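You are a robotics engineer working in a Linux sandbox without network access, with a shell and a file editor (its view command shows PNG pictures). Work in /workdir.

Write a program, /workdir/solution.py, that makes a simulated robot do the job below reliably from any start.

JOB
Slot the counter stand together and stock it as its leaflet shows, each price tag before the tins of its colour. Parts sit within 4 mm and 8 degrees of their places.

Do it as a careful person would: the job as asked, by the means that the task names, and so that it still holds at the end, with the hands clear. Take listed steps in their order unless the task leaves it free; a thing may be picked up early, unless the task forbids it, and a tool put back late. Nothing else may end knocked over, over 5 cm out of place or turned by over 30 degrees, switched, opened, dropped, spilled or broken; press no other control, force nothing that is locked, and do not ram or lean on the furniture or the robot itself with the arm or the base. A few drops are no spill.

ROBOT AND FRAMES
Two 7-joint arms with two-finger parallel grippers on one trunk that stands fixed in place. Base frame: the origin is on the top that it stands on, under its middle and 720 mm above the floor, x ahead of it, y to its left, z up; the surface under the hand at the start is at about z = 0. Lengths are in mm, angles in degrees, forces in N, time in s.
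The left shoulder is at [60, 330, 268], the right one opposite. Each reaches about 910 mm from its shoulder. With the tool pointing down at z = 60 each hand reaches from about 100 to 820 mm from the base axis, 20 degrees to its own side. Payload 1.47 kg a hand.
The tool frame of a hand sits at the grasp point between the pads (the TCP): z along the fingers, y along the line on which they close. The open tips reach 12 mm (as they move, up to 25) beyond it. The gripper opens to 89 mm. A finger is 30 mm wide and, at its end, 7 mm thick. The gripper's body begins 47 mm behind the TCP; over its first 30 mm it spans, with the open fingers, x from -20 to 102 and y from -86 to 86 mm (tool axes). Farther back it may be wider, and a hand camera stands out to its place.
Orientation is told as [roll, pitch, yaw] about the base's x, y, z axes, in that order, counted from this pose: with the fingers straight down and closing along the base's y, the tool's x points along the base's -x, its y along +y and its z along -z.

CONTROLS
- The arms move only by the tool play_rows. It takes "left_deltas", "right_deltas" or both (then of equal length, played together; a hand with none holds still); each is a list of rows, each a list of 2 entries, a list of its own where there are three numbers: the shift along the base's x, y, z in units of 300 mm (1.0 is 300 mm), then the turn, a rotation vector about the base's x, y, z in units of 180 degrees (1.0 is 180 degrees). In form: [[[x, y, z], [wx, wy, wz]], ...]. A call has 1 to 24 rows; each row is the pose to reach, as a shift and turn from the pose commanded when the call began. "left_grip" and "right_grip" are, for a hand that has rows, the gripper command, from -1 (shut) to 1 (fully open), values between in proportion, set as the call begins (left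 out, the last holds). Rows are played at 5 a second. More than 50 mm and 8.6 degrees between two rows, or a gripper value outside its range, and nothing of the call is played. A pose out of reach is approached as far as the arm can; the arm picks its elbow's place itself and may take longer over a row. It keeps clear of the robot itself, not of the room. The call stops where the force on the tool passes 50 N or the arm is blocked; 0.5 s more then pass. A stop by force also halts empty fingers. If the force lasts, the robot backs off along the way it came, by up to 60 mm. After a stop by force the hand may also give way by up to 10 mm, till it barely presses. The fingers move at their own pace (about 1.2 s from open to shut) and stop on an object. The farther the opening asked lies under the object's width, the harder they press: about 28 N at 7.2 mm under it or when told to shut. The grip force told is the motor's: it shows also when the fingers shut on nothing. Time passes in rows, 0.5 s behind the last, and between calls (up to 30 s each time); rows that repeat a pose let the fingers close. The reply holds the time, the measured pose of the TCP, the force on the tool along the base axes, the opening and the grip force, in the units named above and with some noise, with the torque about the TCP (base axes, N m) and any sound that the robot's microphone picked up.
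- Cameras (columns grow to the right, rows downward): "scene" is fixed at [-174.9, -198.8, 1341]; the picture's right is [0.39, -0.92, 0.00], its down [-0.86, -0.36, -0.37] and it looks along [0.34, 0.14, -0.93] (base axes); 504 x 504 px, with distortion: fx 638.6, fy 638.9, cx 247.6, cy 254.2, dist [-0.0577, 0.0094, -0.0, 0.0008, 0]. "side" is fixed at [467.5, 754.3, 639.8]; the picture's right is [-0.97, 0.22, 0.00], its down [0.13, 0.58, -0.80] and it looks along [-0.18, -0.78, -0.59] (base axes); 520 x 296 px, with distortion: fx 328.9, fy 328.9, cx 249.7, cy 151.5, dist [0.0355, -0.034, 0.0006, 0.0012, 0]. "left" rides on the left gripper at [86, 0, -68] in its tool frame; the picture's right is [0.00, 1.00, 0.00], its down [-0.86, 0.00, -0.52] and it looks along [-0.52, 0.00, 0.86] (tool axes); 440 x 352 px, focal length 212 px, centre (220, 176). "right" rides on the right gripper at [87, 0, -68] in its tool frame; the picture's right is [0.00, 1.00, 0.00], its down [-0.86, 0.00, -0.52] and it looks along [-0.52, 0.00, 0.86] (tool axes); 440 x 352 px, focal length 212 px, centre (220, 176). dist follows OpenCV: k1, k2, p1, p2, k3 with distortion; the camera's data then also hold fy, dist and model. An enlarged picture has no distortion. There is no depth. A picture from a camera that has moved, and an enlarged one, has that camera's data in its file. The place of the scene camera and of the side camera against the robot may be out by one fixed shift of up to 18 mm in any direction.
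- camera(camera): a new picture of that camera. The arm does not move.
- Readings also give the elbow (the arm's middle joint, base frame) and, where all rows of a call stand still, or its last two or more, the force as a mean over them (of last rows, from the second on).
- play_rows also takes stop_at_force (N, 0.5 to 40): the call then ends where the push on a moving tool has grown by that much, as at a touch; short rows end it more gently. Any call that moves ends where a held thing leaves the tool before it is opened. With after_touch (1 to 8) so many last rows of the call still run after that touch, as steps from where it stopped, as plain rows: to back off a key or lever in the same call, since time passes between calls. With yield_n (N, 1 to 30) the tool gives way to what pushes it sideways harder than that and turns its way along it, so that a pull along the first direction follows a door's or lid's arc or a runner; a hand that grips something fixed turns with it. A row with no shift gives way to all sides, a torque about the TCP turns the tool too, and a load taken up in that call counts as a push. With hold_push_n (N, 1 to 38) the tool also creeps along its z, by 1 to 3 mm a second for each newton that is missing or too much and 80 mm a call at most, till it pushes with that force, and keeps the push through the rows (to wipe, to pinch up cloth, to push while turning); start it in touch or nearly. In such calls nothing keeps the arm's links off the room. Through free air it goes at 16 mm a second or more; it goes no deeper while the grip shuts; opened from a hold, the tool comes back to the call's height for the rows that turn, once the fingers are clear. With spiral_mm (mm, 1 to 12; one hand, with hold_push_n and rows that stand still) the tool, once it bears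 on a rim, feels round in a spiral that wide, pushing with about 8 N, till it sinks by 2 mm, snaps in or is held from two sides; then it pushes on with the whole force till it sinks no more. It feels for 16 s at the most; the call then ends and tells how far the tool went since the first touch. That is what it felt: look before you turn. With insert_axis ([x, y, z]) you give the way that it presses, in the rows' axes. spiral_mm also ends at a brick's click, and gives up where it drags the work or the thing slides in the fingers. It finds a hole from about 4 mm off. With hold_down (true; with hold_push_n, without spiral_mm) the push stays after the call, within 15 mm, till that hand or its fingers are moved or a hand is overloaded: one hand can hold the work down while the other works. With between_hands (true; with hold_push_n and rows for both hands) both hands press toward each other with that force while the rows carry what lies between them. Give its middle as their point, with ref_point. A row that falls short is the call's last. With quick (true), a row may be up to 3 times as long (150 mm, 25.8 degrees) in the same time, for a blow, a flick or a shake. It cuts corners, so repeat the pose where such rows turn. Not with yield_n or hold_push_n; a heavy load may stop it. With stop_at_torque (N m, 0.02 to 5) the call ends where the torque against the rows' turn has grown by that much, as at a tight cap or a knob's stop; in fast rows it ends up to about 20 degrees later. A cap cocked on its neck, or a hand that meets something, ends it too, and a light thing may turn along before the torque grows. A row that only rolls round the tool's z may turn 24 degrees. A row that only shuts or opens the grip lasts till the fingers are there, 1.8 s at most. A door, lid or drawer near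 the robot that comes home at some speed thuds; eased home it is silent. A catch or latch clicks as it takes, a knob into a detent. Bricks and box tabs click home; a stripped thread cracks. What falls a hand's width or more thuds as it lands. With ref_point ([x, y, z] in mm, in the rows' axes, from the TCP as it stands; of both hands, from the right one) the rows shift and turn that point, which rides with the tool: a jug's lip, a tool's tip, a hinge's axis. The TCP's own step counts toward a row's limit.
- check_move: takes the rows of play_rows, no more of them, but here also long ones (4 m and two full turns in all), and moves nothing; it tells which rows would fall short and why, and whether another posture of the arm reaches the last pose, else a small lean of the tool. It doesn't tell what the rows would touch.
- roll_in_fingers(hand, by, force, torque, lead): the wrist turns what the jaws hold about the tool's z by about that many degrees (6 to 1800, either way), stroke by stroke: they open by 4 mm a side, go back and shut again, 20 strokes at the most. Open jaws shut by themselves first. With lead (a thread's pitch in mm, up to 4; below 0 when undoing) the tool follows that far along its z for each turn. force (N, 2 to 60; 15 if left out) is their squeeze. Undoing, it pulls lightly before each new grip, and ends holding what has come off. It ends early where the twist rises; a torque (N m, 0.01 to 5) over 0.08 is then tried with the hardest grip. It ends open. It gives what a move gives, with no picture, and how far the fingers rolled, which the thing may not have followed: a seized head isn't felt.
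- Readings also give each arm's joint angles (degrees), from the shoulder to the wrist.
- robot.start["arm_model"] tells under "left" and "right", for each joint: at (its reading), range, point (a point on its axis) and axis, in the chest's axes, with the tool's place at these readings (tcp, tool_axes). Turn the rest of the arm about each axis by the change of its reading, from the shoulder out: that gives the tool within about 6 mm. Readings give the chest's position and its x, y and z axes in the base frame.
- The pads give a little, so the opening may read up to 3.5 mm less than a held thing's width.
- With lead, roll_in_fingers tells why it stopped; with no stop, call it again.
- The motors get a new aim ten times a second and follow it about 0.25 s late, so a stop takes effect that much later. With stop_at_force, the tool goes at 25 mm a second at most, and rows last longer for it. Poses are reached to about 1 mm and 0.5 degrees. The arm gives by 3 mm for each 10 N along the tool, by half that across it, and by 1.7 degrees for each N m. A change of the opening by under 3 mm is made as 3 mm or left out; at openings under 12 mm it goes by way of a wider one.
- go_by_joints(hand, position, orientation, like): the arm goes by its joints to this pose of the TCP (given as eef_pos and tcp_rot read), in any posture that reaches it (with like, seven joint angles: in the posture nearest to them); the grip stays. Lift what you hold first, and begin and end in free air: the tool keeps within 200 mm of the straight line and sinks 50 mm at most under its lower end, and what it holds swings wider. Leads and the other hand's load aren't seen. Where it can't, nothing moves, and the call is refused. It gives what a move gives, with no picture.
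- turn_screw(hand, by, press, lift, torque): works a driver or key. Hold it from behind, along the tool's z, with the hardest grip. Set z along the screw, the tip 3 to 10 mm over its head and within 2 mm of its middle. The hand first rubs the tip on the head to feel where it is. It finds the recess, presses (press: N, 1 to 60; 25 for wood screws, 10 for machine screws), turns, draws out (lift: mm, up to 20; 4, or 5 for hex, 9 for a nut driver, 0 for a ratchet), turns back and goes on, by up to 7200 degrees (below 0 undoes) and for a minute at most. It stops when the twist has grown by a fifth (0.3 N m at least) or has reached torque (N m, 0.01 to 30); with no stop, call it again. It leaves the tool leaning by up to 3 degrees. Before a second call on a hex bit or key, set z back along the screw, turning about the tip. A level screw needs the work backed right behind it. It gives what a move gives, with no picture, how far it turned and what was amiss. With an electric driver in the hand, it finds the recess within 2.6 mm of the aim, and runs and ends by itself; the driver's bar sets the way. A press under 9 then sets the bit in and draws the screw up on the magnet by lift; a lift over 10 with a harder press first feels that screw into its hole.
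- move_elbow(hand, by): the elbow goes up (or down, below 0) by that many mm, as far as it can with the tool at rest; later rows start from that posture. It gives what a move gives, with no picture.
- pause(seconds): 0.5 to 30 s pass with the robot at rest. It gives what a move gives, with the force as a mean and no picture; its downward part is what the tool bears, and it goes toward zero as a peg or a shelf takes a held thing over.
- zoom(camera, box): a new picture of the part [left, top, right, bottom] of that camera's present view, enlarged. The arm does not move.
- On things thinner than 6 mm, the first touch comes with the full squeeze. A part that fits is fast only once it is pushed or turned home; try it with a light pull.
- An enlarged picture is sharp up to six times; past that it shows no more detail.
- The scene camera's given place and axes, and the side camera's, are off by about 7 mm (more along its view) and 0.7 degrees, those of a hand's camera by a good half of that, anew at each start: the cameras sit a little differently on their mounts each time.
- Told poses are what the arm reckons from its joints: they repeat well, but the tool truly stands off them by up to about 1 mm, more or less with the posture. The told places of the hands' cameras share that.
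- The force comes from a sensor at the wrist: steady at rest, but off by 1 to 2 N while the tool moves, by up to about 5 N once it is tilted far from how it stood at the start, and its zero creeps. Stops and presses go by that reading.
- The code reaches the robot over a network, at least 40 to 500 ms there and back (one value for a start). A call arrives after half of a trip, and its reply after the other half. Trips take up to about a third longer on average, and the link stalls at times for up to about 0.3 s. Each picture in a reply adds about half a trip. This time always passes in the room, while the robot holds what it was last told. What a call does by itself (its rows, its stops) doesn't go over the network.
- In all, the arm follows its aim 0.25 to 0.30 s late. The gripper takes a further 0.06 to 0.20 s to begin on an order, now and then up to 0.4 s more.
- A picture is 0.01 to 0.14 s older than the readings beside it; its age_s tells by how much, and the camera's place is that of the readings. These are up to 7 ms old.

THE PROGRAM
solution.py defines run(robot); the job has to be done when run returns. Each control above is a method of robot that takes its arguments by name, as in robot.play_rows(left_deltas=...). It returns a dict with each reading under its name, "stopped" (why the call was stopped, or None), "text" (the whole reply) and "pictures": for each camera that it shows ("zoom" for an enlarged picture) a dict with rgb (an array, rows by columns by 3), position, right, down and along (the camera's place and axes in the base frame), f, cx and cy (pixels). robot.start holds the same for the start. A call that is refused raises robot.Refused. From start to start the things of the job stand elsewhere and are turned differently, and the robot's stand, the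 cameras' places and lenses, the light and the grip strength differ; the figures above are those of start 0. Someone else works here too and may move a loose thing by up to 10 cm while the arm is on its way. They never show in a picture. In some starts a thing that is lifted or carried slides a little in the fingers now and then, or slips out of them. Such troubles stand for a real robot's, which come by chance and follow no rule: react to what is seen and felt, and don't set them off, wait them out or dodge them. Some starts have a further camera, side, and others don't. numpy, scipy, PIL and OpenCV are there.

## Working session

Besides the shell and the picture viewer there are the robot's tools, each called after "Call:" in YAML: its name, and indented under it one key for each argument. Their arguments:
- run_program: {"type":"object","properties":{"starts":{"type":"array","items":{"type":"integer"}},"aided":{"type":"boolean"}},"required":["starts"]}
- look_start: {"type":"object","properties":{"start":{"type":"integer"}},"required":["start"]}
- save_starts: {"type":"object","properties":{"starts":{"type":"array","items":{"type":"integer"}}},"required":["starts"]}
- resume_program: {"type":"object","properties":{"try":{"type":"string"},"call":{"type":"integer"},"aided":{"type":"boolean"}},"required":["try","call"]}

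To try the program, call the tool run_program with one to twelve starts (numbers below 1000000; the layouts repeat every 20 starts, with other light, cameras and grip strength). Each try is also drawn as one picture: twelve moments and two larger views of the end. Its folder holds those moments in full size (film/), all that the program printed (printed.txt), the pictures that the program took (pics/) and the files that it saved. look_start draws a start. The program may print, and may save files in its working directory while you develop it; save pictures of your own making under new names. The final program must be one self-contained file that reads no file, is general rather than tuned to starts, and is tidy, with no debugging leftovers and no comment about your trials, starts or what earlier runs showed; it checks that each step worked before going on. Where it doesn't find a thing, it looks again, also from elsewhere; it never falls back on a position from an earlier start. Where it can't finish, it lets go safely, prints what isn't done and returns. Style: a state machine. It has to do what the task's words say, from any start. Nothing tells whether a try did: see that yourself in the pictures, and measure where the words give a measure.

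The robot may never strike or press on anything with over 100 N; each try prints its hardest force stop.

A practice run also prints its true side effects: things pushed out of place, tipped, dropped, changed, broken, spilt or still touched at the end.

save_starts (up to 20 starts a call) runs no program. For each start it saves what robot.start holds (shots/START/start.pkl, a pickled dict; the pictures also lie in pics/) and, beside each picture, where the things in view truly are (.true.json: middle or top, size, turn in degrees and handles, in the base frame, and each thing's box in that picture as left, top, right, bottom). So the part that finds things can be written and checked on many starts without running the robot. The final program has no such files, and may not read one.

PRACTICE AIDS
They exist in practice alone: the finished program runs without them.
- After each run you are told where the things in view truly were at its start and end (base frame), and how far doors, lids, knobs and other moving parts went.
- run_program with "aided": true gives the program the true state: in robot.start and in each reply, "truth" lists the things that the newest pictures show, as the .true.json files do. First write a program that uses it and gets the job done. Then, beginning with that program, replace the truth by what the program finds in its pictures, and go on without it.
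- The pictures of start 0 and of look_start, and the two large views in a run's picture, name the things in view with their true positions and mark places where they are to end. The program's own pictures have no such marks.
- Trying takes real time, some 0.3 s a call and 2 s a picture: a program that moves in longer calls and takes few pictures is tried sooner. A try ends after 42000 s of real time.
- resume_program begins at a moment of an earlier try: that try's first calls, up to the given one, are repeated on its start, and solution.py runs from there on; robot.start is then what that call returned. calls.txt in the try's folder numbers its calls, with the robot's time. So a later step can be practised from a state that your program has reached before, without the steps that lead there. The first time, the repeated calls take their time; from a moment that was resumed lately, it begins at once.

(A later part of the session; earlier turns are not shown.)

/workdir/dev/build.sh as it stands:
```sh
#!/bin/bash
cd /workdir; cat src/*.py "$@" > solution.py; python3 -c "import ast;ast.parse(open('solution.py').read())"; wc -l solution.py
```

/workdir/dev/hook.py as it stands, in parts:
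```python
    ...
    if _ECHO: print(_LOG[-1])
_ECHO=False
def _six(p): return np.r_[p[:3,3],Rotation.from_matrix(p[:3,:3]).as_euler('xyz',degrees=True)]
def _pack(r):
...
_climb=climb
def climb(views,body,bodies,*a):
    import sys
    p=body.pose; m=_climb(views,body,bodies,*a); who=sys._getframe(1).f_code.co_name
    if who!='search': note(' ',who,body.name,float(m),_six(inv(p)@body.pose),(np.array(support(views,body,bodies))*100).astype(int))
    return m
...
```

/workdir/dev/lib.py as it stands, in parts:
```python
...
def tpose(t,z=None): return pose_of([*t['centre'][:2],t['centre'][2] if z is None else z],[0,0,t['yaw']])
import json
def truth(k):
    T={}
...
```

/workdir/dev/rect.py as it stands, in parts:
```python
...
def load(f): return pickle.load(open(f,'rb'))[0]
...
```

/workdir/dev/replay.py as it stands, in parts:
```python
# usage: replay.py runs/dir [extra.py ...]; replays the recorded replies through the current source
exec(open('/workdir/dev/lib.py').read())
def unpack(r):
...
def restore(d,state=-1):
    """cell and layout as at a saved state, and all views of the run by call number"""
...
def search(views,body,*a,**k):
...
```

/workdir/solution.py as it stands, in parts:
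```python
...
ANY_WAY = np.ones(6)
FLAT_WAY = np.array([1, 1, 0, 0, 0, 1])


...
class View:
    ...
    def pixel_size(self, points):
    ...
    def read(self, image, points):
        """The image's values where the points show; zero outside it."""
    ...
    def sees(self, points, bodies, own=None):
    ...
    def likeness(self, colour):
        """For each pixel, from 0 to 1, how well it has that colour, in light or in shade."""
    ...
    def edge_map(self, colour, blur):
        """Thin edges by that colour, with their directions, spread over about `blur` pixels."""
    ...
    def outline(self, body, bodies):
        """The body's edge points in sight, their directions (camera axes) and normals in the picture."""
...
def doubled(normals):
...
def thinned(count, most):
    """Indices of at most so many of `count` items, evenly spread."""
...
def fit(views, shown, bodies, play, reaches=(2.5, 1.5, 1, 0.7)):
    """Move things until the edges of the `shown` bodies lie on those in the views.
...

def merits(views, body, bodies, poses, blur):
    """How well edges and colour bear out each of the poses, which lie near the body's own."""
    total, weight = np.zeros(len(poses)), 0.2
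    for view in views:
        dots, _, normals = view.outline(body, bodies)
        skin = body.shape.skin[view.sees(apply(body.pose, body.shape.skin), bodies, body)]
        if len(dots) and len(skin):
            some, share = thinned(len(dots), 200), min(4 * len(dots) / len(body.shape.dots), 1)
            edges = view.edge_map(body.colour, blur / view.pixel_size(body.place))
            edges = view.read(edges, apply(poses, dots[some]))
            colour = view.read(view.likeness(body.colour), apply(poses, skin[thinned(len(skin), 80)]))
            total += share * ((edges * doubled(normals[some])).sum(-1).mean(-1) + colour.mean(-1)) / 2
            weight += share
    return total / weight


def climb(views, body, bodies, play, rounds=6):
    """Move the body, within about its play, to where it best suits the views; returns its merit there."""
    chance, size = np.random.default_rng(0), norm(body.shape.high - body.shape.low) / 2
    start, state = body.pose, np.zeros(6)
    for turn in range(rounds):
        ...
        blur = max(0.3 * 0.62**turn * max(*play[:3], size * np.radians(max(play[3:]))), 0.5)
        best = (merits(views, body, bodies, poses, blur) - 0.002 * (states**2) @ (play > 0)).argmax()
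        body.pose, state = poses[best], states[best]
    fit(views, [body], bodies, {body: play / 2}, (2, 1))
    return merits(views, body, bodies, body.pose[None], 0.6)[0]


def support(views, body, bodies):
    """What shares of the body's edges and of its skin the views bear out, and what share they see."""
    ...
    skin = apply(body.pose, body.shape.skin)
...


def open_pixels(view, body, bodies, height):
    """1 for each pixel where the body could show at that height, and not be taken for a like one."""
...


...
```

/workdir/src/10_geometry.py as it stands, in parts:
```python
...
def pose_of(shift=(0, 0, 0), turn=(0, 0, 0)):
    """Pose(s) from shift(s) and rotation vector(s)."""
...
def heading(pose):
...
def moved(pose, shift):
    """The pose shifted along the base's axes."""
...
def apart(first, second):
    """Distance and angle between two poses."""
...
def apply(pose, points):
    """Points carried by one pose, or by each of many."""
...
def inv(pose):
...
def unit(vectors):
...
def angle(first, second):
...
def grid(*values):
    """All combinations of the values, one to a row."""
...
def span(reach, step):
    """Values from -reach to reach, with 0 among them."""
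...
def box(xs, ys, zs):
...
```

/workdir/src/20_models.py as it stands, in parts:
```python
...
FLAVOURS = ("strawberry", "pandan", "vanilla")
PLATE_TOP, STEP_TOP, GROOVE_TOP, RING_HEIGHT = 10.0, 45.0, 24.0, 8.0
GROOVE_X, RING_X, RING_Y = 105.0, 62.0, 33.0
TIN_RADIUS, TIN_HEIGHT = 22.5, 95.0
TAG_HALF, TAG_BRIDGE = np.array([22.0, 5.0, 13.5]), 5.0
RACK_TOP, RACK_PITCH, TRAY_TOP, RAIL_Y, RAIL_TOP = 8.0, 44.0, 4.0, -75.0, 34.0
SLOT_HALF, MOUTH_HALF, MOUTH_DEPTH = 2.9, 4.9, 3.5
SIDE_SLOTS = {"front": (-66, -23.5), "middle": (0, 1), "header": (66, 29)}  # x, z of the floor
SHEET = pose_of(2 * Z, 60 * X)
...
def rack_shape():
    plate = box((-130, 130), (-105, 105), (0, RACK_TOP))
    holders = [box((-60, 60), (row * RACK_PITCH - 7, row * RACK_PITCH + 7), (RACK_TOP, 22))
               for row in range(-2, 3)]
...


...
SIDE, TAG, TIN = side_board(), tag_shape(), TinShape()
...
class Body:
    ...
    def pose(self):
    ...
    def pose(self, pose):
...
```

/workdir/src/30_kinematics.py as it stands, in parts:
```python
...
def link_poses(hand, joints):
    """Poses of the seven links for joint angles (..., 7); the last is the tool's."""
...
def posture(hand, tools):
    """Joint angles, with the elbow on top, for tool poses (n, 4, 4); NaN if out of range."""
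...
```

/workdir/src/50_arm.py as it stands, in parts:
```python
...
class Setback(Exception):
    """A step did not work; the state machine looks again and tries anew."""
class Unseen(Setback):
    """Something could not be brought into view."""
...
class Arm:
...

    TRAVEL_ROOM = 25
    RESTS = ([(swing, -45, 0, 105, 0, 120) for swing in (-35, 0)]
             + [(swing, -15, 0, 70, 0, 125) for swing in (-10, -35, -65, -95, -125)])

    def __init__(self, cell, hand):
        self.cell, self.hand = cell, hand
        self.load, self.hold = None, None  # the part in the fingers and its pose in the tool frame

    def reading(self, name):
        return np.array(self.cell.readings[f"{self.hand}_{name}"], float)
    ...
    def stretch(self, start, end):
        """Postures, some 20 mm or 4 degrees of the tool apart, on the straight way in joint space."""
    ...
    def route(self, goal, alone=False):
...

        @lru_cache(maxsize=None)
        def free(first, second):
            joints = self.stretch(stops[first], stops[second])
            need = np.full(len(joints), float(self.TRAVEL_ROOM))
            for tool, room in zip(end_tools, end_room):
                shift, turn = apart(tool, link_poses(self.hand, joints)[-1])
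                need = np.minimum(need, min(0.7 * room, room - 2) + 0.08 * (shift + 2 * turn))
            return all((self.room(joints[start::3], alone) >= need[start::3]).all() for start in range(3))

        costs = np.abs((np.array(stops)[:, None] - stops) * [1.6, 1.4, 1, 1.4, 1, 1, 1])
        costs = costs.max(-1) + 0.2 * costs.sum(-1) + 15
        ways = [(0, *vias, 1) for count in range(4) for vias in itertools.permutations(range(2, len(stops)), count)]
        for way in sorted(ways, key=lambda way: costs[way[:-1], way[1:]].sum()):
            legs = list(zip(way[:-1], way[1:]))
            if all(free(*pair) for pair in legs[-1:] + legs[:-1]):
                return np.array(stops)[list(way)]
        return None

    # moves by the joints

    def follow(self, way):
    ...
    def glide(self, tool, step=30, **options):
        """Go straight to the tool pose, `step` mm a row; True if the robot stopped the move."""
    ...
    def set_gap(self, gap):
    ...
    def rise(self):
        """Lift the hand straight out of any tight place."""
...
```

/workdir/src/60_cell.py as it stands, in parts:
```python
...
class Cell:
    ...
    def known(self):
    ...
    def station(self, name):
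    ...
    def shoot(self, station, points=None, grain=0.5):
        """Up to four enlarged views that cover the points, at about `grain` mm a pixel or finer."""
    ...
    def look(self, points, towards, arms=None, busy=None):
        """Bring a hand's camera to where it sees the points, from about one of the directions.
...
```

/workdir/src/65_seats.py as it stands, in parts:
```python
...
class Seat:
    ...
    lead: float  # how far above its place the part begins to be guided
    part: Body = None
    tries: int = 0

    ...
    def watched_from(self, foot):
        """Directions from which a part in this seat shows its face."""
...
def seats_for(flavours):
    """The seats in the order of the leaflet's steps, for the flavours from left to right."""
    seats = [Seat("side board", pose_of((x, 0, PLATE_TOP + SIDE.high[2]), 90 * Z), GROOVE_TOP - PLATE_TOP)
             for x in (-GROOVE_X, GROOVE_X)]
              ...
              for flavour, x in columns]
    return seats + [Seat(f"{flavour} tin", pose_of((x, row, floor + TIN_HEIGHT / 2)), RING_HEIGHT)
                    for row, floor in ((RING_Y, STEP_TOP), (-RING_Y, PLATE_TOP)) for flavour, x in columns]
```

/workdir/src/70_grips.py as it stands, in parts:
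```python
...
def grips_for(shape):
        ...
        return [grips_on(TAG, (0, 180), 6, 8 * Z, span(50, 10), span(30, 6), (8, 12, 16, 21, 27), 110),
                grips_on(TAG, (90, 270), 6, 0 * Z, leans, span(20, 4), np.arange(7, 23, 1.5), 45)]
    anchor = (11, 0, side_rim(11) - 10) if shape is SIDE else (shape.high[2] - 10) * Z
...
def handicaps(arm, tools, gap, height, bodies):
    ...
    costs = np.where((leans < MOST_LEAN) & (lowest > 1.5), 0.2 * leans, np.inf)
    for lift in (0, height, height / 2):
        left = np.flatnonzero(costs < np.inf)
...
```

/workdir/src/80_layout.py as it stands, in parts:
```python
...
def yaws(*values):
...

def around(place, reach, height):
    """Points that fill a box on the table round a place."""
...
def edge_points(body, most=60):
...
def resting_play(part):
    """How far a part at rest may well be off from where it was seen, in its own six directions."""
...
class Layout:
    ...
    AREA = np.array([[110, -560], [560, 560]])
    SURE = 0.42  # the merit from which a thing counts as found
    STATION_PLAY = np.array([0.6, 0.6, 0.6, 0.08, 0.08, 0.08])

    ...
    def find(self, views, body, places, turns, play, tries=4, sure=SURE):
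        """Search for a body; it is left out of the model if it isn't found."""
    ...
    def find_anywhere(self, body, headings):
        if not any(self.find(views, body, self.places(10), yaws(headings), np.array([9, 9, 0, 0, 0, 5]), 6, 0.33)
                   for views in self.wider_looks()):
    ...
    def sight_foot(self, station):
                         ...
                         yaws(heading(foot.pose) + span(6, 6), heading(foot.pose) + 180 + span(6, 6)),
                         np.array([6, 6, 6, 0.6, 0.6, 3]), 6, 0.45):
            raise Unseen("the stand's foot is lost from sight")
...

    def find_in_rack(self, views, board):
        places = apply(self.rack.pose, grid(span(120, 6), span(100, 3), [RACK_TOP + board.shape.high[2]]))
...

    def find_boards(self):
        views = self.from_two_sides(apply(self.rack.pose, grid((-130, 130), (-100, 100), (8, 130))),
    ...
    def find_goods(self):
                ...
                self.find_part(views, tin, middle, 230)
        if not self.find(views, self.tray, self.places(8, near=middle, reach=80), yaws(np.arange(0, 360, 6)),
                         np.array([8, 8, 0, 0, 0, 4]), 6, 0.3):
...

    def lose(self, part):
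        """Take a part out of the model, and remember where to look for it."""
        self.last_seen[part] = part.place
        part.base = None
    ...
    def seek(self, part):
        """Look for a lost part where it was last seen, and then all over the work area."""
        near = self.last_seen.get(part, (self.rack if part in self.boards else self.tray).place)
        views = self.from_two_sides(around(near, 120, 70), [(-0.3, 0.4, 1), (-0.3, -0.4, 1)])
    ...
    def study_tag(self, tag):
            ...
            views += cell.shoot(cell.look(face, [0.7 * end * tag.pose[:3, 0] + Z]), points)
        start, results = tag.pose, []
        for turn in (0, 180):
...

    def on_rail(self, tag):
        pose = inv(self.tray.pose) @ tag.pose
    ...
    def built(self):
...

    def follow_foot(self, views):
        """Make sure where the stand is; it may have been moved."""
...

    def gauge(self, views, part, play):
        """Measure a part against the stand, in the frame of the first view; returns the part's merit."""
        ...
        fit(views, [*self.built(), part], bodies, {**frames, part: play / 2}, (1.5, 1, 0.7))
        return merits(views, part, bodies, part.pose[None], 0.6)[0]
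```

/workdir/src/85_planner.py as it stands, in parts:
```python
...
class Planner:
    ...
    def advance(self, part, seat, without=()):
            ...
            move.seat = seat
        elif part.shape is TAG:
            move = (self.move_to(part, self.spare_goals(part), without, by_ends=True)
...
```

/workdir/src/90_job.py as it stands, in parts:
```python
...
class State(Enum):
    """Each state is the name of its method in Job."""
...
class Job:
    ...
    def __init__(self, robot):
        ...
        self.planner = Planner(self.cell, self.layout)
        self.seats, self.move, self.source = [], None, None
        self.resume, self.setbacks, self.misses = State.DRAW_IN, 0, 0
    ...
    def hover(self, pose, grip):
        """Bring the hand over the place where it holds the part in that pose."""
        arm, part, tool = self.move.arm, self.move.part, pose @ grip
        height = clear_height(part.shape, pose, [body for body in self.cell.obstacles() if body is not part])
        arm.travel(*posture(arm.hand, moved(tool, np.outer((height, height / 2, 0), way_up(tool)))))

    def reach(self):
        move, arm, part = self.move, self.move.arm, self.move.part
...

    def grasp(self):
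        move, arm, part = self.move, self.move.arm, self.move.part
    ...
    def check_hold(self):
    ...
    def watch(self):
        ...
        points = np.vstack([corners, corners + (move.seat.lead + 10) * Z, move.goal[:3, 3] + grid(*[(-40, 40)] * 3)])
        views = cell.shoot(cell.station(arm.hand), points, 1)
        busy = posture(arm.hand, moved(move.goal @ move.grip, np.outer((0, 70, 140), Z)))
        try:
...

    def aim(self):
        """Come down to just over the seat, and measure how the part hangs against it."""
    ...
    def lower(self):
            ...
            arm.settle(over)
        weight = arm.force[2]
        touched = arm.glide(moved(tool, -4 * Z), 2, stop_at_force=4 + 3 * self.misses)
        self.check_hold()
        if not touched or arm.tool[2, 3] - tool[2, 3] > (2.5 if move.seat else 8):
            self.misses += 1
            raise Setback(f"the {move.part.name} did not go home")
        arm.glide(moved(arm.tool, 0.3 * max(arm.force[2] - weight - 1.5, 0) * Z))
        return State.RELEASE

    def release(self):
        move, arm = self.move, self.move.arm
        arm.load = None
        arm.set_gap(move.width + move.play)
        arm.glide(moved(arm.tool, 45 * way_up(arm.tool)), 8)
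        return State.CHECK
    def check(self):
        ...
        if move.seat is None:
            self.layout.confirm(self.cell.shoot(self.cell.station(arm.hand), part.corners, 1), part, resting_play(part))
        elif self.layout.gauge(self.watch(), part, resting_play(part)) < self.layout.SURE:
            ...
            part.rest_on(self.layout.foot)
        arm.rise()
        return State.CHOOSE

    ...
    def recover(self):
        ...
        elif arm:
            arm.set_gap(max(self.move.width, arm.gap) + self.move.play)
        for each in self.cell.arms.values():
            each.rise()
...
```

```bash
cd /workdir && cat > dev/ed.py <<'E'
import sys
def sub(f,a,b,n=1):
    p='/workdir/src/'+f if '/' not in f else f; s=open(p).read()
    assert s.count(a)>=1,(f,a[:60])
    assert n==0 or s.count(a)==n,(f,a[:60],s.count(a))
    open(p,'w').write(s.replace(a,b))
def between(f,a,b,new):
    p='/workdir/src/'+f if '/' not in f else f; s=open(p).read(); assert s.count(a)==1,(f,a,s.count(a)); i=s.index(a); j=s.index(b,i+len(a)) if b else len(s)
    open(p,'w').write(s[:i]+new+s[j:])
E
cat > /tmp/e.py <<'E'
exec(open('/workdir/dev/ed.py').read())
sub('20_models.py','PLATE_TOP, STEP_TOP, GROOVE_TOP, RING_HEIGHT = 10.0, 45.0, 24.0, 8.0','PLATE_TOP, STEP_TOP, GROOVE_FLOOR, GROOVE_TOP, RING_HEIGHT = 10.0, 45.0, 12.0, 24.0, 8.0')
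sub('20_models.py','"middle": (0, 1)','"middle": (0, 2.5)')
sub('20_models.py','(RACK_TOP, 22))','(RACK_TOP, 26))')
sub('20_models.py','box((-130, 130), (-105, 105), (0, RACK_TOP))','box((-128, 128), (-105, 105), (0, RACK_TOP))')
sub('65_seats.py','PLATE_TOP + SIDE.high[2]','GROOVE_FLOOR + SIDE.high[2]',2)
sub('65_seats.py','GROOVE_TOP - PLATE_TOP','GROOVE_TOP - GROOVE_FLOOR')
# routes
between('50_arm.py','        @lru_cache(maxsize=None)\n        def free(','    # moves by the joints','''        @lru_cache(maxsize=None)
        def free(first, second, wanted):
            joints = self.stretch(stops[first], stops[second])
            need = np.full(len(joints), float(wanted))
            for tool, room in zip(end_tools, end_room):
                shift, turn = apart(tool, link_poses(self.hand, joints)[-1])
                need = np.minimum(need, min(0.7 * room, room - 2) + 0.003 * wanted * (shift + 2 * turn))
            return all((self.room(joints[start::3], alone) >= need[start::3]).all() for start in range(3))

        costs = np.abs((np.array(stops)[:, None] - stops) * [1.6, 1.4, 1, 1.4, 1, 1, 1])
        costs = costs.max(-1) + 0.2 * costs.sum(-1) + 15
        ways = [(0, *vias, 1) for count in range(4) for vias in itertools.permutations(range(2, len(stops)), count)]
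        ways.sort(key=lambda way: costs[way[:-1], way[1:]].sum())
        for wanted, way in itertools.product((self.TRAVEL_ROOM, self.LEAST_ROOM), ways):
            legs = list(zip(way[:-1], way[1:]))
            if all(free(*pair, wanted) for pair in legs[-1:] + legs[:-1]):
                return np.array(stops)[list(way)]
        return None

''')
sub('50_arm.py','    TRAVEL_ROOM = 25\n','    TRAVEL_ROOM, LEAST_ROOM = 25, 12\n')
sub('50_arm.py',"its pose in the tool frame\n","its pose in the tool frame\n        self.sore_spots = []  # tool poses at which something went wrong\n")
sub('70_grips.py',"    for lift in (0, height, height / 2):","    for spot in arm.sore_spots:\n        costs += np.clip(60 - np.add(*apart(spot, tools)), 0, 45)\n    for lift in (0, height, height / 2):")
sub('70_grips.py',"np.arange(7, 23, 1.5), 45)]","np.arange(8, 23, 1.5), 70)]")
E
python3 /tmp/e.py; (python3 dev/plan.py 0 1 2 3 4 5 6 7 8 9 > /tmp/p1.txt 2>&1 &  python3 dev/plan.py 10 11 12 13 14 15 16 17 18 19 > /tmp/p2.txt 2>&1; wait); cat /tmp/p1.txt /tmp/p2.txt | tr -s ' '; ls runs/011_start30 runs/008_start11
```

```text
0 yaw -88 [heaoard l96/0/0>404,395,85] r67/39 r53/29 [str tin r68/0/0>280,-495,47] l35/9 cpu 39
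1 yaw 172 [heaoard l96/0/0>403,398,85] r61/29 [pan tag r72/0/0>310,-510,13] r26/0 [str tin r68/0/0>280,-510,47] l38/9 cpu 47
2 yaw -29 [heaoard l82/0/0>352,292,85] [str tin r71/0/0>265,-465,47] r64/29 r66/19 l28/0 cpu 46
3 yaw 13 [heaoard l96/0/0>403,348,85] r53/29 r84/19 [van tag l129/2/2>490,-180,5] [van tag r176/37/37>310,-540,5] [van tag r125/2/2>220,-540,5] [van tag r124/2/2>310,-540,5] [van tag r124/2/2>220,-540,5] [van tag r124/2/2>310,-540,5] NONE:vanilla tag cpu 32
4 yaw 15 [heaoard l82/0/0>403,182,85] r97/50 [pan tag r169/29/29>490,-150,5] [pan tag r171/29/29>310,-510,5] [pan tag r161/29/29>130,-540,5] [pan tag r150/29/29>265,-540,5] [pan tag r129/9/9>175,-540,5] [pan tag r130/9/9>280,-540,5] NONE:pandan tag [str tin r68/0/0>280,-510,47] l38/9 cpu 46
5 yaw 150 [heaoard l82/0/0>410,99,85] r53/29 [van tin l67/0/0>490,-225,47] l64/9 [str tin r85/8/8>130,-540,47] l85/9 cpu 53
6 yaw -15 [heaoard l96/0/0>403,398,85] r67/39 r67/19 [str tin r68/0/0>280,-495,47] l34/9 cpu 48
7 yaw -91 [heaoard l96/0/0>403,348,85] r68/29 r53/29 [pan tin r65/8/8>265,-540,47] [str tin l76/0/0>130,-105,47] [van tag l88/0/0>130,90,13] l26/0 cpu 87
8 yaw -98 [heaoard l102/0/0>403,298,85] r81/20 [pan tag l84/8/37>130,90,13] l26/0 [str tin r80/8/8>130,-540,47] [van tag r96/29/29>130,90,13] l26/0 cpu 46
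9 yaw 78 [heaoard l80/0/0>408,215,85] r61/29 [van tin r72/0/0>280,-510,47] l26/0 r64/29 cpu 54
10 yaw -180 [heaoard l96/0/0>403,398,85] [str tin r68/0/0>280,-510,47] [str tag l67/14/14>130,-105,13] l26/0 [van tin l74/0/0>130,-105,47] [pan tag l161/10/9>130,105,5] [pan tag r135/2/2>130,105,5] [pan tag r126/2/2>130,105,5] [pan tag r135/2/2>130,105,5] [pan tag r126/2/2>130,105,5] NONE:pandan tag [pan tin r72/0/0>160,-540,47] [van tag l71/14/14>130,105,13] r26/0 cpu 87
11 yaw 92 [heaoard l96/0/0>359,431,85] r141/39 [pan tag r149/15/9>220,-510,5] [pan tag r162/9/10>130,-540,5] [pan tag r151/22/22>175,-540,5] [pan tag r176/29/29>295,-450,5] [pan tag r123/2/2>265,-510,5] [pan tag r158/29/29>175,-540,5] NONE:pandan tag [van tin r73/8/8>235,-510,47] r101/39 cpu 39
12 yaw -1 [heaoard l96/0/0>413,380,85] r98/50 r91/19 [str tin r69/8/8>280,-495,47] l35/9 cpu 46
13 yaw -147 [heaoard l79/0/0>405,287,85] [pan tin r64/0/0>295,-405,47] l34/9 [van tin r87/8/8>220,-480,47] r26/0 r71/19 cpu 85
14 yaw -84 [heaoard l96/0/0>413,414,85] [str tin r69/8/8>265,-510,47] [pan tin r74/0/0>160,-540,47] [str tag l143/21/22>130,-105,13] l26/0 [van tin r79/0/0>130,-105,47] l26/0 r52/19 cpu 98
15 yaw 174 [heaoard l96/0/0>403,398,85] r61/29 r137/19 [str tin r69/8/8>280,-510,47] l38/9 cpu 43
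16 yaw 104 [heaoard l96/0/0>403,448,85] [pan tin r64/0/0>280,-450,47] [str tag l76/14/14>130,-75,13] l26/0 r95/39 [str tin r75/0/0>190,-525,47] l26/0 cpu 76
17 yaw -94 [heaoard l96/0/0>403,398,85] r74/39 r53/29 [van tin r72/0/0>280,-510,47] [van tag r144/2/2>130,-90,5] [van tag l135/2/2>130,-90,5] [van tag l135/2/2>130,-90,5] [van tag l135/2/2>130,-90,5] [van tag l135/2/2>130,-90,5] NONE:vanilla tag cpu 33
18 yaw -1 [heaoard l96/0/0>416,395,85] r74/29 [pan tag r58/11/0>310,-510,13] r26/0 [str tin r68/0/0>280,-510,47] l37/9 cpu 50
19 yaw -92 [heaoard l96/0/0>403,398,85] r82/39 l32/0 r58/29 cpu 34
runs/008_start11:
calls.txt
data.pkl
film
film.png
pics
printed.txt
solution.py

runs/011_start30:
calls.pkl
calls.txt
film
film.png
log.txt
pics
printed.txt
solution.py
states.pkl
```

```bash
cd /workdir && cat > /tmp/e.py <<'E'
exec(open('/workdir/dev/ed.py').read())
sub('70_grips.py',"np.arange(8, 23, 1.5), 70)]","np.arange(7, 23, 1.5), 45)]")
sub('85_planner.py',"elif part.shape is TAG:","elif part.shape is TAG and not self.layout.on_rail(part):")
between('80_layout.py','    def find_in_rack(','    def find_boards(','''    def ways_to_rest(self, part, near, reach):
        """How a part may rest, the likeliest first: places, turns, play, and a bonus to its merit."""
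        def anywhere(step, heights):
            return self.places(step, heights, near, reach)

        half = part.shape.high
        if part in self.last_seen:
            last = self.last_seen[part]
            yield last[:3, 3] + grid(span(9, 3), span(9, 3), span(4, 4)), [moved(last, -last[:3, 3])], 3 * ANY_WAY, 0
        if part.shape is TIN:
            yield anywhere(6, [half[2] + 2]), yaws([-90]), (5, 5, 2, 0.5, 0.5, 0), 0.08
            yield anywhere(7, [half[1] + 2]), tilted(180, 12, [90]), (5, 2, 5, 2, 7, 0), 0
        elif part.shape is TAG:
            rail = grid(span(100, 3), [RAIL_Y], [RAIL_TOP + TAG_BRIDGE - half[2]])
            yield apply(self.tray.pose, rail), yaws([heading(self.tray.pose)]), (3, 2, 1, 1, 0.3, 1), 0.1
            yield anywhere(5, [half[2] + 2]), tilted(180, 15, [0]), (4, 4, 2, 1, 0.3, 8), 0.04
            yield anywhere(5, [half[1] + 2]), tilted(180, 15, [90]), (4, 2, 4, 1, 8, 0.3), 0.04
            yield anywhere(5, [half[2]]), tilted(180, 15, (-60, -30, 30, 60)), (4, 4, 4, 15, 6, 10), 0
        else:
            rows = apply(self.rack.pose, grid(span(120, 6), span(100, 3), [RACK_TOP + half[2]]))
            ways = heading(self.rack.pose) + np.array([0, 180] if part.shape is SIDE else [0])
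            yield rows, yaws(*(way + span(4, 2) for way in ways)), (5, 2.5, 0.5, 2, 0.3, 1.5), 0.1
            yield anywhere(10, [half[1] + 4]), tilted(360, 8, (-90, 90)), (8, 5, 8, 4, 5, 3), 0

    def find_part(self, views, part, near=None, reach=0):
        """Search for a part round a place, or all over the work area."""
        best, part.base = (self.SURE + 0.05, None), None
        for places, turns, play, bonus in self.ways_to_rest(part, near, reach):
            merit = search(views, part, self.cell.known(), places, np.array(turns), np.array(play)) + bonus
            best = max(best, (merit, part.pose), key=lambda result: result[0])
            if merit > self.PLAIN:
                break
        part.pose = best[1]
        return part.pose is not None

''')
sub('80_layout.py','''def around(place''','''def tilted(circle_part, step, tilts):
    """Turns with each of the tilts about a part's length, at headings over so many degrees."""
    return (yaws(np.arange(0, circle_part, step))[:, None] @ pose_of(turn=np.outer(tilts, X))).reshape(-1, 4, 4)


def around(place''')
sub('80_layout.py',"    SURE = 0.42  # the merit from which a thing counts as found\n","    SURE, PLAIN = 0.42, 0.64  # the merits from which a thing counts as found, and as beyond doubt\n")
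sub('80_layout.py',"self.last_seen[part] = part.place","self.last_seen[part] = part.pose")
sub('80_layout.py',"(self.rack if part in self.boards else self.tray).place)","(self.rack if part in self.boards else self.tray).pose)[:3, 3]")
E
python3 /tmp/e.py; cat > dev/d2.py <<'E'
exec(open('/workdir/dev/replay.py').read())
for d in sys.argv[1:]:
    k=int(d.split('start')[1]); st=pickle.load(open(d+'/states.pkl','rb')); i=min(3,len(st)-1); n=st[i][1]
    cell,lay,V=restore(d,i)
    ks=[j for j in sorted(V) if j<n]; sts=[]
    for j in ks:
        if V[j].station not in sts: sts.append(V[j].station)
    views=[V[j] for j in ks if V[j].station in sts[-2:]]+[V[j] for j in ks[:4]]
    print(d,len(views))
    for t in truth(k):
        if 'tag' in t['name']: print('   ',t['name'],t['centre'],t['yaw'],t['tilt'])
    for t in lay.tags: t.pose=None
    for t in lay.tags: lay.find_part(views,t,lay.tray.place,230)
E
python3 dev/d2.py runs/012_start0 runs/011_start30 runs/011_start31 runs/011_start34 | tr -s ' '
```

```text
runs/012_start0 12
 strawberry price tag [216.0, -348.0, 26.0] -91.0 0
 pandan price tag [218.0, -196.0, 26.0] -91.0 0
 vanilla price tag [217.0, -272.0, 26.0] -91.0 0
search strawberry tag 12 merit 0.05 [ 367.1 -317.2 25.4 0. -0.1 89.3] [37. 2. 31.] cpu 4.9
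search strawberry tag 12 merit 0.52 [ 212.8 -354.3 14.1 1.3 0. 88.4] [62. 83. 74.] cpu 8.2
search strawberry tag 12 merit 0.28 [ 203.3 -339. 8. 89.8 -0. 87.8] [46. 48. 63.] cpu 7.2
search strawberry tag 12 merit 0.58 [ 210.7 -355.7 8.8 7.5 -3.2 87.9] [79. 84. 58.] cpu 6.2
search pandan tag 12 merit 0.11 [ 368.9 -183. 25.9 -0.2 -0.1 89.4] [32. 16. 47.] cpu 2.9
search pandan tag 12 merit 0.48 [ 217.2 -195.9 19.6 0.2 -0.1 91.8] [ 47. 83. 199.] cpu 6.0
search pandan tag 12 merit 0.29 [ 207.8 -198.5 7.2 90.3 -0.1 89.1] [ 40. 52. 117.] cpu 5.2
search pandan tag 12 merit 0.52 [ 215. -198.5 20.8 9.9 12. 92.6] [ 62. 81. 168.] cpu 5.3
search vanilla tag 12 merit 0.06 [ 367.4 -313.5 25.2 -0.2 0. 89.1] [35. 3. 29.] cpu 2.8
search vanilla tag 12 merit 0.51 [ 214.5 -276. 14.6 1.1 -0.2 88.8] [63. 75. 87.] cpu 5.7
search vanilla tag 12 merit 0.32 [ 204.1 -254.8 8.2 90.3 0. 89.6] [41. 49. 82.] cpu 5.2
search vanilla tag 12 merit 0.56 [ 212.7 -277.4 15.4 9.3 3.9 89.3] [65. 79. 93.] cpu 5.8
runs/011_start30 12
 strawberry price tag [204.0, -291.0, 18.0] 91.0 0
 pandan price tag [306.0, -137.0, 5.0] 174.0 90
 vanilla price tag [238.0, -292.0, 18.0] 91.0 0
search strawberry tag 12 merit 0.30 [ 214.9 -287.6 26. -0.3 -0.4 -90. ] [43. 54. 58.] cpu 3.1
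search strawberry tag 12 merit 0.62 [ 204.5 -291. 16.2 0.2 -0.1 91.8] [85. 89. 65.] cpu 5.5
search pandan tag 12 merit 0.13 [ 223.9 -376.9 25.7 0.1 -0.1 -89.6] [ 31. 22. 103.] cpu 3.0
search pandan tag 12 merit 0.52 [ 372.4 -202.4 18.6 0.5 -0. 74.7] [ 48. 93. 136.] cpu 6.2
search pandan tag 12 merit 0.66 [ 306.8 -136.6 5.8 88.9 0. 173.4] [ 88. 92. 170.] cpu 6.7
search vanilla tag 12 merit 0.32 [ 229.5 -292.5 23.2 0.2 -0. -90.9] [ 37. 57. 103.] cpu 4.4
search vanilla tag 12 merit 0.49 [ 239. -292.1 19. 0.4 -0.3 91. ] [ 69. 75. 125.] cpu 6.7
search vanilla tag 12 merit 0.46 [ 228.1 -294.2 4.1 89.6 -0.3 91. ] [55. 76. 37.] cpu 6.8
search vanilla tag 12 merit 0.54 [ 237.6 -292.7 18.7 6.9 -0.3 91.2] [ 65. 85. 124.] cpu 7.8
runs/011_start31 6
 strawberry price tag [165.0, -358.0, 26.0] -89.0 0
 pandan price tag [146.0, -138.0, 10.0] -128.0 116
 vanilla price tag [163.0, -282.0, 26.0] -89.0 0Traceback (most recent call last):
  File "/workdir/dev/d2.py", line 13, in <module>
    for t in lay.tags: lay.find_part(views,t,lay.tray.place,230)
                                             ^^^^^^^^^^^^^^
  File "/workdir/src/20_models.py", line 159, in place
    return self.pose[:3, 3]
           ~~~~~~~~~^^^^^^^
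TypeError: 'NoneType' object is not subscriptable
```

```bash
cd /workdir && cat > /tmp/e.py <<'E'
exec(open('/workdir/dev/ed.py').read())
between('80_layout.py','        if not self.find(views, self.tray,','    def lose(','''        self.find_tray(views, middle)
        self.reconcile(views, [self.tray, *self.tins])
        for tag in self.tags:
            self.find_part(views, tag, self.tray.place, 230)

    def find_tray(self, views, near):
        """Its rail hardly shows, so the tins tell which way it faces: they stand towards its back."""
        tray, play = self.tray, np.array([8, 8, 0, 0, 0, 4])
        if not self.find(views, tray, self.places(8, near=near, reach=80), yaws(np.arange(-180, 0, 6)), play, 4, 0.3):
            raise Unseen("the tray is not to be seen")
        if sum(apply(inv(tray.pose), tin.place)[1] for tin in self.tins if tin.pose is not None) < 0:
            tray.pose = tray.pose @ pose_of(turn=180 * Z)
            climb(views, tray, self.cell.known(), play / 2)

    def reconcile(self, views, bodies):
        """Fit the bodies and the places of the cameras together, so that the views agree."""
        bodies = [body for body in bodies if body.pose is not None]
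        fit(views, bodies, self.cell.known(), {**{view.station: 2 * self.STATION_PLAY for view in views},
                                               **{body: resting_play(body) for body in bodies}}, (3, 2, 1.5, 1))

''')
sub('/workdir/dev/d2.py',"    for t in lay.tags: t.pose=None\n","""    for t in lay.tags: t.pose=None
    lay.find_tray(views,lay.tray.place); S={v.station:v.station.pose for v in views}; lay.reconcile(views,[lay.tray,*lay.tins])
    for s,p in S.items(): print(s.camera.name,p[:3,3],six(inv(p)@s.pose))
    for t in lay.tins: print(min((t.place-u['centre'] for u in truth(k)),key=norm).round(1),end='')
    print(six(lay.tray.pose))
""")
E
python3 /tmp/e.py; python3 dev/d2.py runs/012_start0 runs/011_start30 runs/011_start34 | tr -s ' '
```

```text
runs/012_start0 12
 strawberry price tag [216.0, -348.0, 26.0] -91.0 0
 pandan price tag [218.0, -196.0, 26.0] -91.0 0
 vanilla price tag [217.0, -272.0, 26.0] -91.0 0
search tray 12 merit 0.59 [ 292.3 -274.2 0. 0. 0. -90.9] [ 63. 87. 165.] cpu 12.1
right [280.99 -75.62 496.72] [ 0.93 1.18 -3.08 0.05 -0.02 -0.14]
right [ 282.49 -468.1 383.5 ] [ 0.67 0.87 -1.64 0.11 -0.06 -0.04]
scene [-174.9 -198.8 1341. ] [-0.18 0.3 -0.9 0.01 0. -0.04]
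[-0.8 -0.9 0. ][-0. -0.1 0.1][-0.3 -0.3 0.1][-0.5 -0.7 -0.3][-0.9 -0.6 -0.3][-0.3 -0.4 -0.4][ 292.02 -273.86 -0.86 -0.28 -0.21 -90.84]
search strawberry tag 12 merit 0.56 [ 215.4 -347.8 26.1 -2. 0.3 -90.9] [76. 87. 77.] cpu 3.0
search pandan tag 12 merit 0.61 [ 217.9 -195.9 25.4 -0.1 -0.2 -90.1] [ 77. 92. 138.] cpu 3.3
search vanilla tag 12 merit 0.58 [ 216.2 -273.1 24.2 -2.5 -0.4 -90.6] [71. 86. 71.] cpu 3.4
runs/011_start30 12
 strawberry price tag [204.0, -291.0, 18.0] 91.0 0
 pandan price tag [306.0, -137.0, 5.0] 174.0 90
 vanilla price tag [238.0, -292.0, 18.0] 91.0 0
search tray 12 merit 0.58 [ 295.9 -279.9 0. 0. 0. -89.9] [ 82. 75. 154.] cpu 9.8
right [ 285.88 -414.71 412.31] [ 0.48 -0.25 -0.34 0.03 -0.08 -0.02]
right [ 434.64 -177.03 323.43] [-0.14 -0.75 -0.92 -0.07 0.05 -0.01]
scene [ -26. -191.6 996.2] [-0.92 -0.22 -3.51 -0.05 0.07 0.01]
[ 1.4 0.4 -2.6]Traceback (most recent call last):
  File "/workdir/dev/d2.py", line 15, in <module>
    for t in lay.tins: print(min((t.place-u['centre'] for u in truth(k)),key=norm).round(1),end='')
                             ~~~^^^^^^^^^^^^^^^^^^^^^^^^^^^^^^^^^^^^^^^^^^^^^^^^^^
  File "/workdir/dev/d2.py", line 15, in <genexpr>
    for t in lay.tins: print(min((t.place-u['centre'] for u in truth(k)),key=norm).round(1),end='')
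                                  ^^^^^^^
  File "/workdir/src/20_models.py", line 159, in place
    return self.pose[:3, 3]
           ~~~~~~~~~^^^^^^^
TypeError: 'NoneType' object is not subscriptable
```

```bash
cd /workdir && cat > /tmp/e.py <<'E'
exec(open('/workdir/dev/ed.py').read())
sub('/workdir/dev/d2.py',"    lay.find_tray(","""    for t in lay.tins:
        if t.pose is None: lay.find_part(views,t,lay.tray.place,230)
    lay.find_tray(""")
sub('/workdir/dev/d2.py',"for t in lay.tins: print(","for t in lay.tins: t.pose is not None and print(")
E
python3 /tmp/e.py; (python3 dev/d2.py runs/011_start30 > /tmp/a & python3 dev/d2.py runs/011_start34 >/tmp/b; wait); cat /tmp/a /tmp/b | tr -s ' '
```

```text
runs/011_start30 12
 strawberry price tag [204.0, -291.0, 18.0] 91.0 0
 pandan price tag [306.0, -137.0, 5.0] 174.0 90
 vanilla price tag [238.0, -292.0, 18.0] 91.0 0
search pandan tin 12 merit 0.63 [ 287.6 -356. 49.5 -0.1 -0. -90. ] [ 68. 82. 244.] cpu 9.0
search pandan tin 12 merit 0.59 [ 362.2 -203.7 49.9 -0. -0.1 -90. ] [ 76. 83. 385.] cpu 6.3
search tray 12 merit 0.63 [ 295.9 -279.9 0. 0. 0. -89.9] [ 83. 87. 152.] cpu 10.4
right [ 285.88 -414.71 412.31] [ 0.59 -0.36 -0.35 0.01 -0.09 -0.03]
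right [ 434.64 -177.03 323.43] [-0.05 -0.72 -1.06 -0.06 0.04 -0.01]
scene [ -26. -191.6 996.2] [-1.23 -0.32 -4.28 -0.05 0.08 -0. ]
[ 1.3 0.3 -2.7][ 1.5 0.1 -2.2][ 1.3 0.5 -2.6][ 1.2 0.1 -2.1][ 0.7 0.3 -2.3][ 0.8 -0.1 -2.1][ 296.14 -279.95 -1.21 -0.29 0.16 -89.85]
search strawberry tag 12 merit 0.31 [ 215.2 -287.6 25.1 -0.2 0.2 -89.7] [43. 54. 58.] cpu 3.1
search strawberry tag 12 merit 0.60 [ 205. -291.1 16.1 -0.5 -0.2 91.8] [84. 85. 66.] cpu 6.6
search pandan tag 12 merit 0.09 [ 223.5 -241.1 25. -0. 0.1 -89.7] [ 41. 11. 115.] cpu 3.0
search pandan tag 12 merit 0.47 [ 305.5 -145.9 14.7 0.9 0.1 -5.4] [ 45. 88. 171.] cpu 6.0
search pandan tag 12 merit 0.71 [ 307. -136.7 4.1 89.7 0.4 173.8] [ 93. 96. 172.] cpu 5.2
search vanilla tag 12 merit 0.33 [ 230.4 -292.1 22.6 0.2 -0.2 -91.3] [ 35. 59. 105.] cpu 2.6
search vanilla tag 12 merit 0.57 [ 239.2 -292.2 15.8 0.4 -0.1 91.7] [ 83. 82. 109.] cpu 7.3
search vanilla tag 12 merit 0.43 [ 229. -294.1 8.8 89.9 -0.1 91.3] [42. 76. 53.] cpu 4.7
search vanilla tag 12 merit 0.60 [ 237.7 -292.9 17.4 7. 5.2 91.3] [ 78. 87. 122.] cpu 5.1
runs/011_start34 12
 strawberry price tag [205.0, -329.0, 17.0] -90.0 44
 pandan price tag [220.0, -204.0, 26.0] -90.0 0
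 vanilla price tag [302.0, -192.0, 18.0] -89.0 0
search pandan tin 12 merit 0.57 [ 361.3 -204.5 49.6 -0.1 0.3 -90. ] [ 73. 86. 377.] cpu 9.5
search tray 12 merit 0.64 [ 293.9 -281.7 0. 0. 0. -89.8] [ 85. 84. 158.] cpu 10.7
right [253.78 -87.49 412.44] [ 1.31 -0.1 -0.8 0.14 -0.12 -0.05]
right [ 403.45 -307.35 330.59] [ 1.68 0.55 0.14 -0. -0. -0.02]
scene [ 62.7 -133.3 1088.6] [-0.92 0.37 -0.6 -0.02 0.01 -0.16]
[-1.5 -0.3 -1.6][-1. -0.3 -0.9][-1.5 -0.3 -1.9][ 1. -1.9 -4.6][-1.2 0.2 -2.6][-0.9 0. -2. ][ 293.66 -280.42 -0.13 -0.33 -0.01 -89.79]
search strawberry tag 12 merit 0.43 [ 210.5 -326.8 25.6 0.6 -0.1 -89.5] [ 41. 87. 104.] cpu 3.0
search strawberry tag 12 merit 0.53 [ 205.9 -329.4 13.2 -0.2 -0. 90.2] [40. 98. 86.] cpu 5.4
search strawberry tag 12 merit 0.59 [ 204.5 -331.2 7.5 89.7 -0.3 89.8] [65. 98. 41.] cpu 6.6
search strawberry tag 12 merit 0.68 [ 204. -329.2 18.1 45.5 0.6 90.4] [85. 99. 91.] cpu 6.1
search pandan tag 12 merit 0.64 [ 218.5 -204. 25.9 -0.9 0.5 -89.9] [83. 97. 81.] cpu 2.8
search vanilla tag 12 merit 0.05 [ 216.1 -248.5 24.3 -0.5 -0.1 -90.1] [53. 3. 49.] cpu 2.6
search vanilla tag 12 merit 0.59 [ 300.7 -192.3 16.4 -0.5 0. 91.2] [ 89. 81. 139.] cpu 5.2
search vanilla tag 12 merit 0.32 [ 284.3 -187.5 3.7 91.4 0.4 91.3] [49. 40. 45.] cpu 6.0
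search vanilla tag 12 merit 0.62 [ 301.4 -192.8 16.5 -3.5 2. 91.6] [ 87. 84. 109.] cpu 5.8
```

```bash
cd /workdir && cat > /tmp/e.py <<'E'
exec(open('/workdir/dev/ed.py').read())
between('40_vision.py','def merits(','def climb(','''def evidence(views, body, bodies, poses, blur):
    """How well the edges, and how well the colour, bear out each of the poses near the body's own."""
    total, weight = np.zeros((2, len(poses))), 0.1
    for view in views:
        dots, _, normals = view.outline(body, bodies)
        skin = body.shape.skin[view.sees(apply(body.pose, body.shape.skin), bodies, body)]
        if len(dots) and len(skin):
            some, share = thinned(len(dots), 200), min(4 * len(dots) / len(body.shape.dots), 1)
            edges = view.edge_map(body.colour, blur / view.pixel_size(body.place))
            edges = view.read(edges, apply(poses, dots[some]))
            colour = view.read(view.likeness(body.colour), apply(poses, skin[thinned(len(skin), 80)]))
            total += share * np.array([(edges * doubled(normals[some])).sum(-1).mean(-1), colour.mean(-1)])
            weight += share
    return total / weight


def merit_of(views, body, bodies):
    """From 0 to 1, how plainly the views show the body where the model has it."""
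    return np.sqrt(max(evidence(views, body, bodies, body.pose[None], 0.6).prod(), 0))


def share_in_sight(views, body, bodies):
    return sum(len(view.outline(body, bodies)[0]) for view in views) / len(body.shape.dots)


''')
sub('40_vision.py',"(merits(views, body, bodies, poses, blur) - 0.002","(evidence(views, body, bodies, poses, blur).mean(0) - 0.002")
sub('40_vision.py',"    return merits(views, body, bodies, body.pose[None], 0.6)[0]","    return merit_of(views, body, bodies)")
s=open('/workdir/src/40_vision.py').read(); i=s.index('def support('); j=s.index('def open_pixels(')
sup=s[i:j]; open('/workdir/src/40_vision.py','w').write(s[:i]+s[j:])
sub('/workdir/dev/hook.py',"_ECHO=False\n","_ECHO=False\n"+sup)
sub('/workdir/dev/lib.py',"import json\n","import json\n"+sup)
sub('40_vision.py',"FLAT_WAY = np.array([1, 1, 0, 0, 0, 1])\n","")
sub('80_layout.py',"SURE, PLAIN = 0.42, 0.64","SURE, PLAIN = 0.3, 0.55")
sub('80_layout.py',"np.array([9, 9, 0, 0, 0, 5]), 6, 0.33)","np.array([9, 9, 0, 0, 0, 5]), 6, 0.25)")
sub('80_layout.py',"np.array([6, 6, 6, 0.6, 0.6, 3]), 6, 0.45)","np.array([6, 6, 6, 0.6, 0.6, 3]), 6)")
sub('80_layout.py',"play, 4, 0.3):","play, 4, 0.2):")
sub('80_layout.py',"            if merit > self.PLAIN:","            if bonus >= 0.08 and merit > self.PLAIN:")
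sub('80_layout.py',"3 * ANY_WAY, 0\n","3 * ANY_WAY, 0.02\n")
between('80_layout.py','        start, results = tag.pose, []','    def on_rail(','''        results, stations = [], {view.station: self.STATION_PLAY for view in views}
        for level, turn in itertools.product((False, True), (0, 180)):
            tag.pose = max(results, key=lambda result: result[0], default=(0, tag.pose))[1] @ pose_of(turn=turn * X)
            if level:
                tag.pose = levelled(tag.pose)
            turns = 0.3 + 4 * np.abs(tag.pose[2, :3]) if level else (8, 4, 4)
            climb(views, tag, cell.known(), np.r_[4, 4, 5, turns])
            fit(views, [tag], cell.known(), {tag: np.r_[3, 3, 3, turns], **stations})
            merit = evidence(views, tag, cell.known(), tag.pose[None], 0.3).mean()
            results.append((merit + 0.03 * tag.pose[2, 2] + 0.04 * level, tag.pose))
        tag.pose = max(results, key=lambda result: result[0])[1]
        return self.confirm(views, tag, 0.3 * ANY_WAY)

''')
sub('80_layout.py','''def around(place''','''def levelled(pose):
    """The pose turned the least way, so that one of its axes stands upright."""
    axis = pose[:3, np.abs(pose[2, :3]).argmax()]
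    axis = axis * np.sign(axis[2])
    return pose_of(pose[:3, 3], unit(np.cross(axis, Z)) * angle(axis, Z)) @ moved(pose, -pose[:3, 3])


def around(place''')
between('80_layout.py','    def follow_foot(','    def gauge(','''    def stand_shows(self, views):
        """Fit the stand to the views; True if they show it about where it should be."""
        foot, bodies = self.foot, self.cell.known()
        fit(views, self.built(), bodies, {foot: np.array([3, 3, 0.5, 0, 0, 0.6])}, (4, 2.5, 1.5))
        shown = [body for body in self.built() if share_in_sight(views, body, bodies) > 0.1]
        return bool(shown) and np.median([merit_of(views, body, bodies) for body in shown]) > self.SURE

    def follow_foot(self, views):
        """Make sure where the stand is; it may have been moved."""
        foot = self.foot
        foot.pose = start = pose_of(foot.place * [1, 1, 0], heading(foot.pose) * Z)
        if not self.stand_shows(views):
            search(views, foot, self.cell.known(), self.places(6, near=start[:3, 3], reach=110),
                   yaws(heading(start) + span(40, 5)), np.array([5, 5, 0, 0, 0, 3]))
            if not self.stand_shows(views):
                foot.pose = start
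                raise Unseen("the stand is not where it was")

''')
sub('80_layout.py',"        return merits(views, part, bodies, part.pose[None], 0.6)[0]","        return merit_of(views, part, bodies)")
# job
between('90_job.py','    def reach(self):','    def grasp(self):','''    def second_look(self, pose, towards):
        """A station of the other hand's camera, or else of the scene's, to see the part at about that pose."""
        arm = self.move.arm
        busy = posture(arm.hand, moved(pose @ self.move.grip, np.outer((0, 70, 140), Z)))
        try:
            return self.cell.look(edge_points(self.move.part), towards, [arm.other],
                                  np.vstack([arm.joints, busy[~np.isnan(busy[:, 0])]]))
        except Unseen:
            return self.cell.station("scene")

    def confirm(self):
        """Measure the loose part under the hand; False if it isn't there."""
        cell, part = self.cell, self.move.part
        views = cell.shoot(cell.station(self.move.arm.hand), part.corners, 1)
        if share_in_sight(views, part, cell.known()) < 0.15:
            views += cell.shoot(self.second_look(part.pose, SLANTS), part.corners, 1)
        return self.layout.confirm(views, part, resting_play(part))

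    def reach(self):
        move, planned = self.move, self.move.part.pose
        move.arm.set_gap(move.width + move.play)
        self.hover(planned, move.grip)
        return State.GRASP if self.confirm() and apart(planned, move.part.pose)[0] < 6 else State.CHOOSE

''')
between('90_job.py','        views = cell.shoot(cell.station(arm.hand), points, 1)\n        busy','    def aim(self):','''        return (cell.shoot(cell.station(arm.hand), points, 1)
                + cell.shoot(self.second_look(move.goal, move.seat.watched_from(self.layout.foot)), points, 1))

''')
sub('90_job.py',"            self.layout.confirm(self.cell.shoot(self.cell.station(arm.hand), part.corners, 1), part, resting_play(part))","            self.confirm()")
sub('90_job.py',"        arm, part, tool = self.move.arm, self.move.part, pose @ grip\n","        arm, part, tool = self.move.arm, self.move.part, pose @ grip\n        self.spot = tool\n")
sub('90_job.py',"self.seats, self.move, self.source = [], None, None","self.seats, self.move = [], None\n        self.source = self.spot = None  # where the part was taken from, and where the tool is to work next")
between('90_job.py','        weight = arm.force[2]','    def release(self):','''        weight = arm.force[2]
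        for force in move.seat.pushes if move.seat else [4]:
            touched = arm.glide(moved(tool, -(4 + 0.4 * force) * Z), 2, stop_at_force=force)
            self.check_hold()
            short = arm.tool[2, 3] - tool[2, 3]
            if not move.seat or not 0.5 < short < move.seat.lead - 5:
                break
        if not touched or short > (2.5 if move.seat else 8):
            self.misses += 1
            raise Setback(f"the {move.part.name} did not go home")
        arm.glide(moved(arm.tool, 0.3 * max(arm.force[2] - weight - 1.5, 0) * Z))
        return State.RELEASE

''')
sub('90_job.py',"""            arm.set_gap(max(self.move.width, arm.gap) + self.move.play)
""","""            arm.set_gap(max(self.move.width, arm.gap - 2) + self.move.play)
            arm.sore_spots += [] if self.spot is None else [self.spot]
            self.spot = None
""")
sub('90_job.py',"        arm.rise()\n        return State.CHOOSE","        self.spot = None\n        arm.rise()\n        return State.CHOOSE")
sub('65_seats.py',"    part: Body = None\n","    pushes: tuple = (15, 30)  # the forces to try in pressing it home\n    part: Body = None\n")
sub('65_seats.py',"floor + TIN_HEIGHT / 2)), RING_HEIGHT)","floor + TIN_HEIGHT / 2)), RING_HEIGHT, (8, 16))")
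sub('80_layout.py','''def tilted(''','''SLANTS = apply(yaws(np.arange(0, 360, 45)), [(0.7, 0, 1)])[:, 0]  # directions to look down from


def tilted(''')
E
python3 /tmp/e.py; dev/build.sh dev/hook.py
```

```text
2166 solution.py
```

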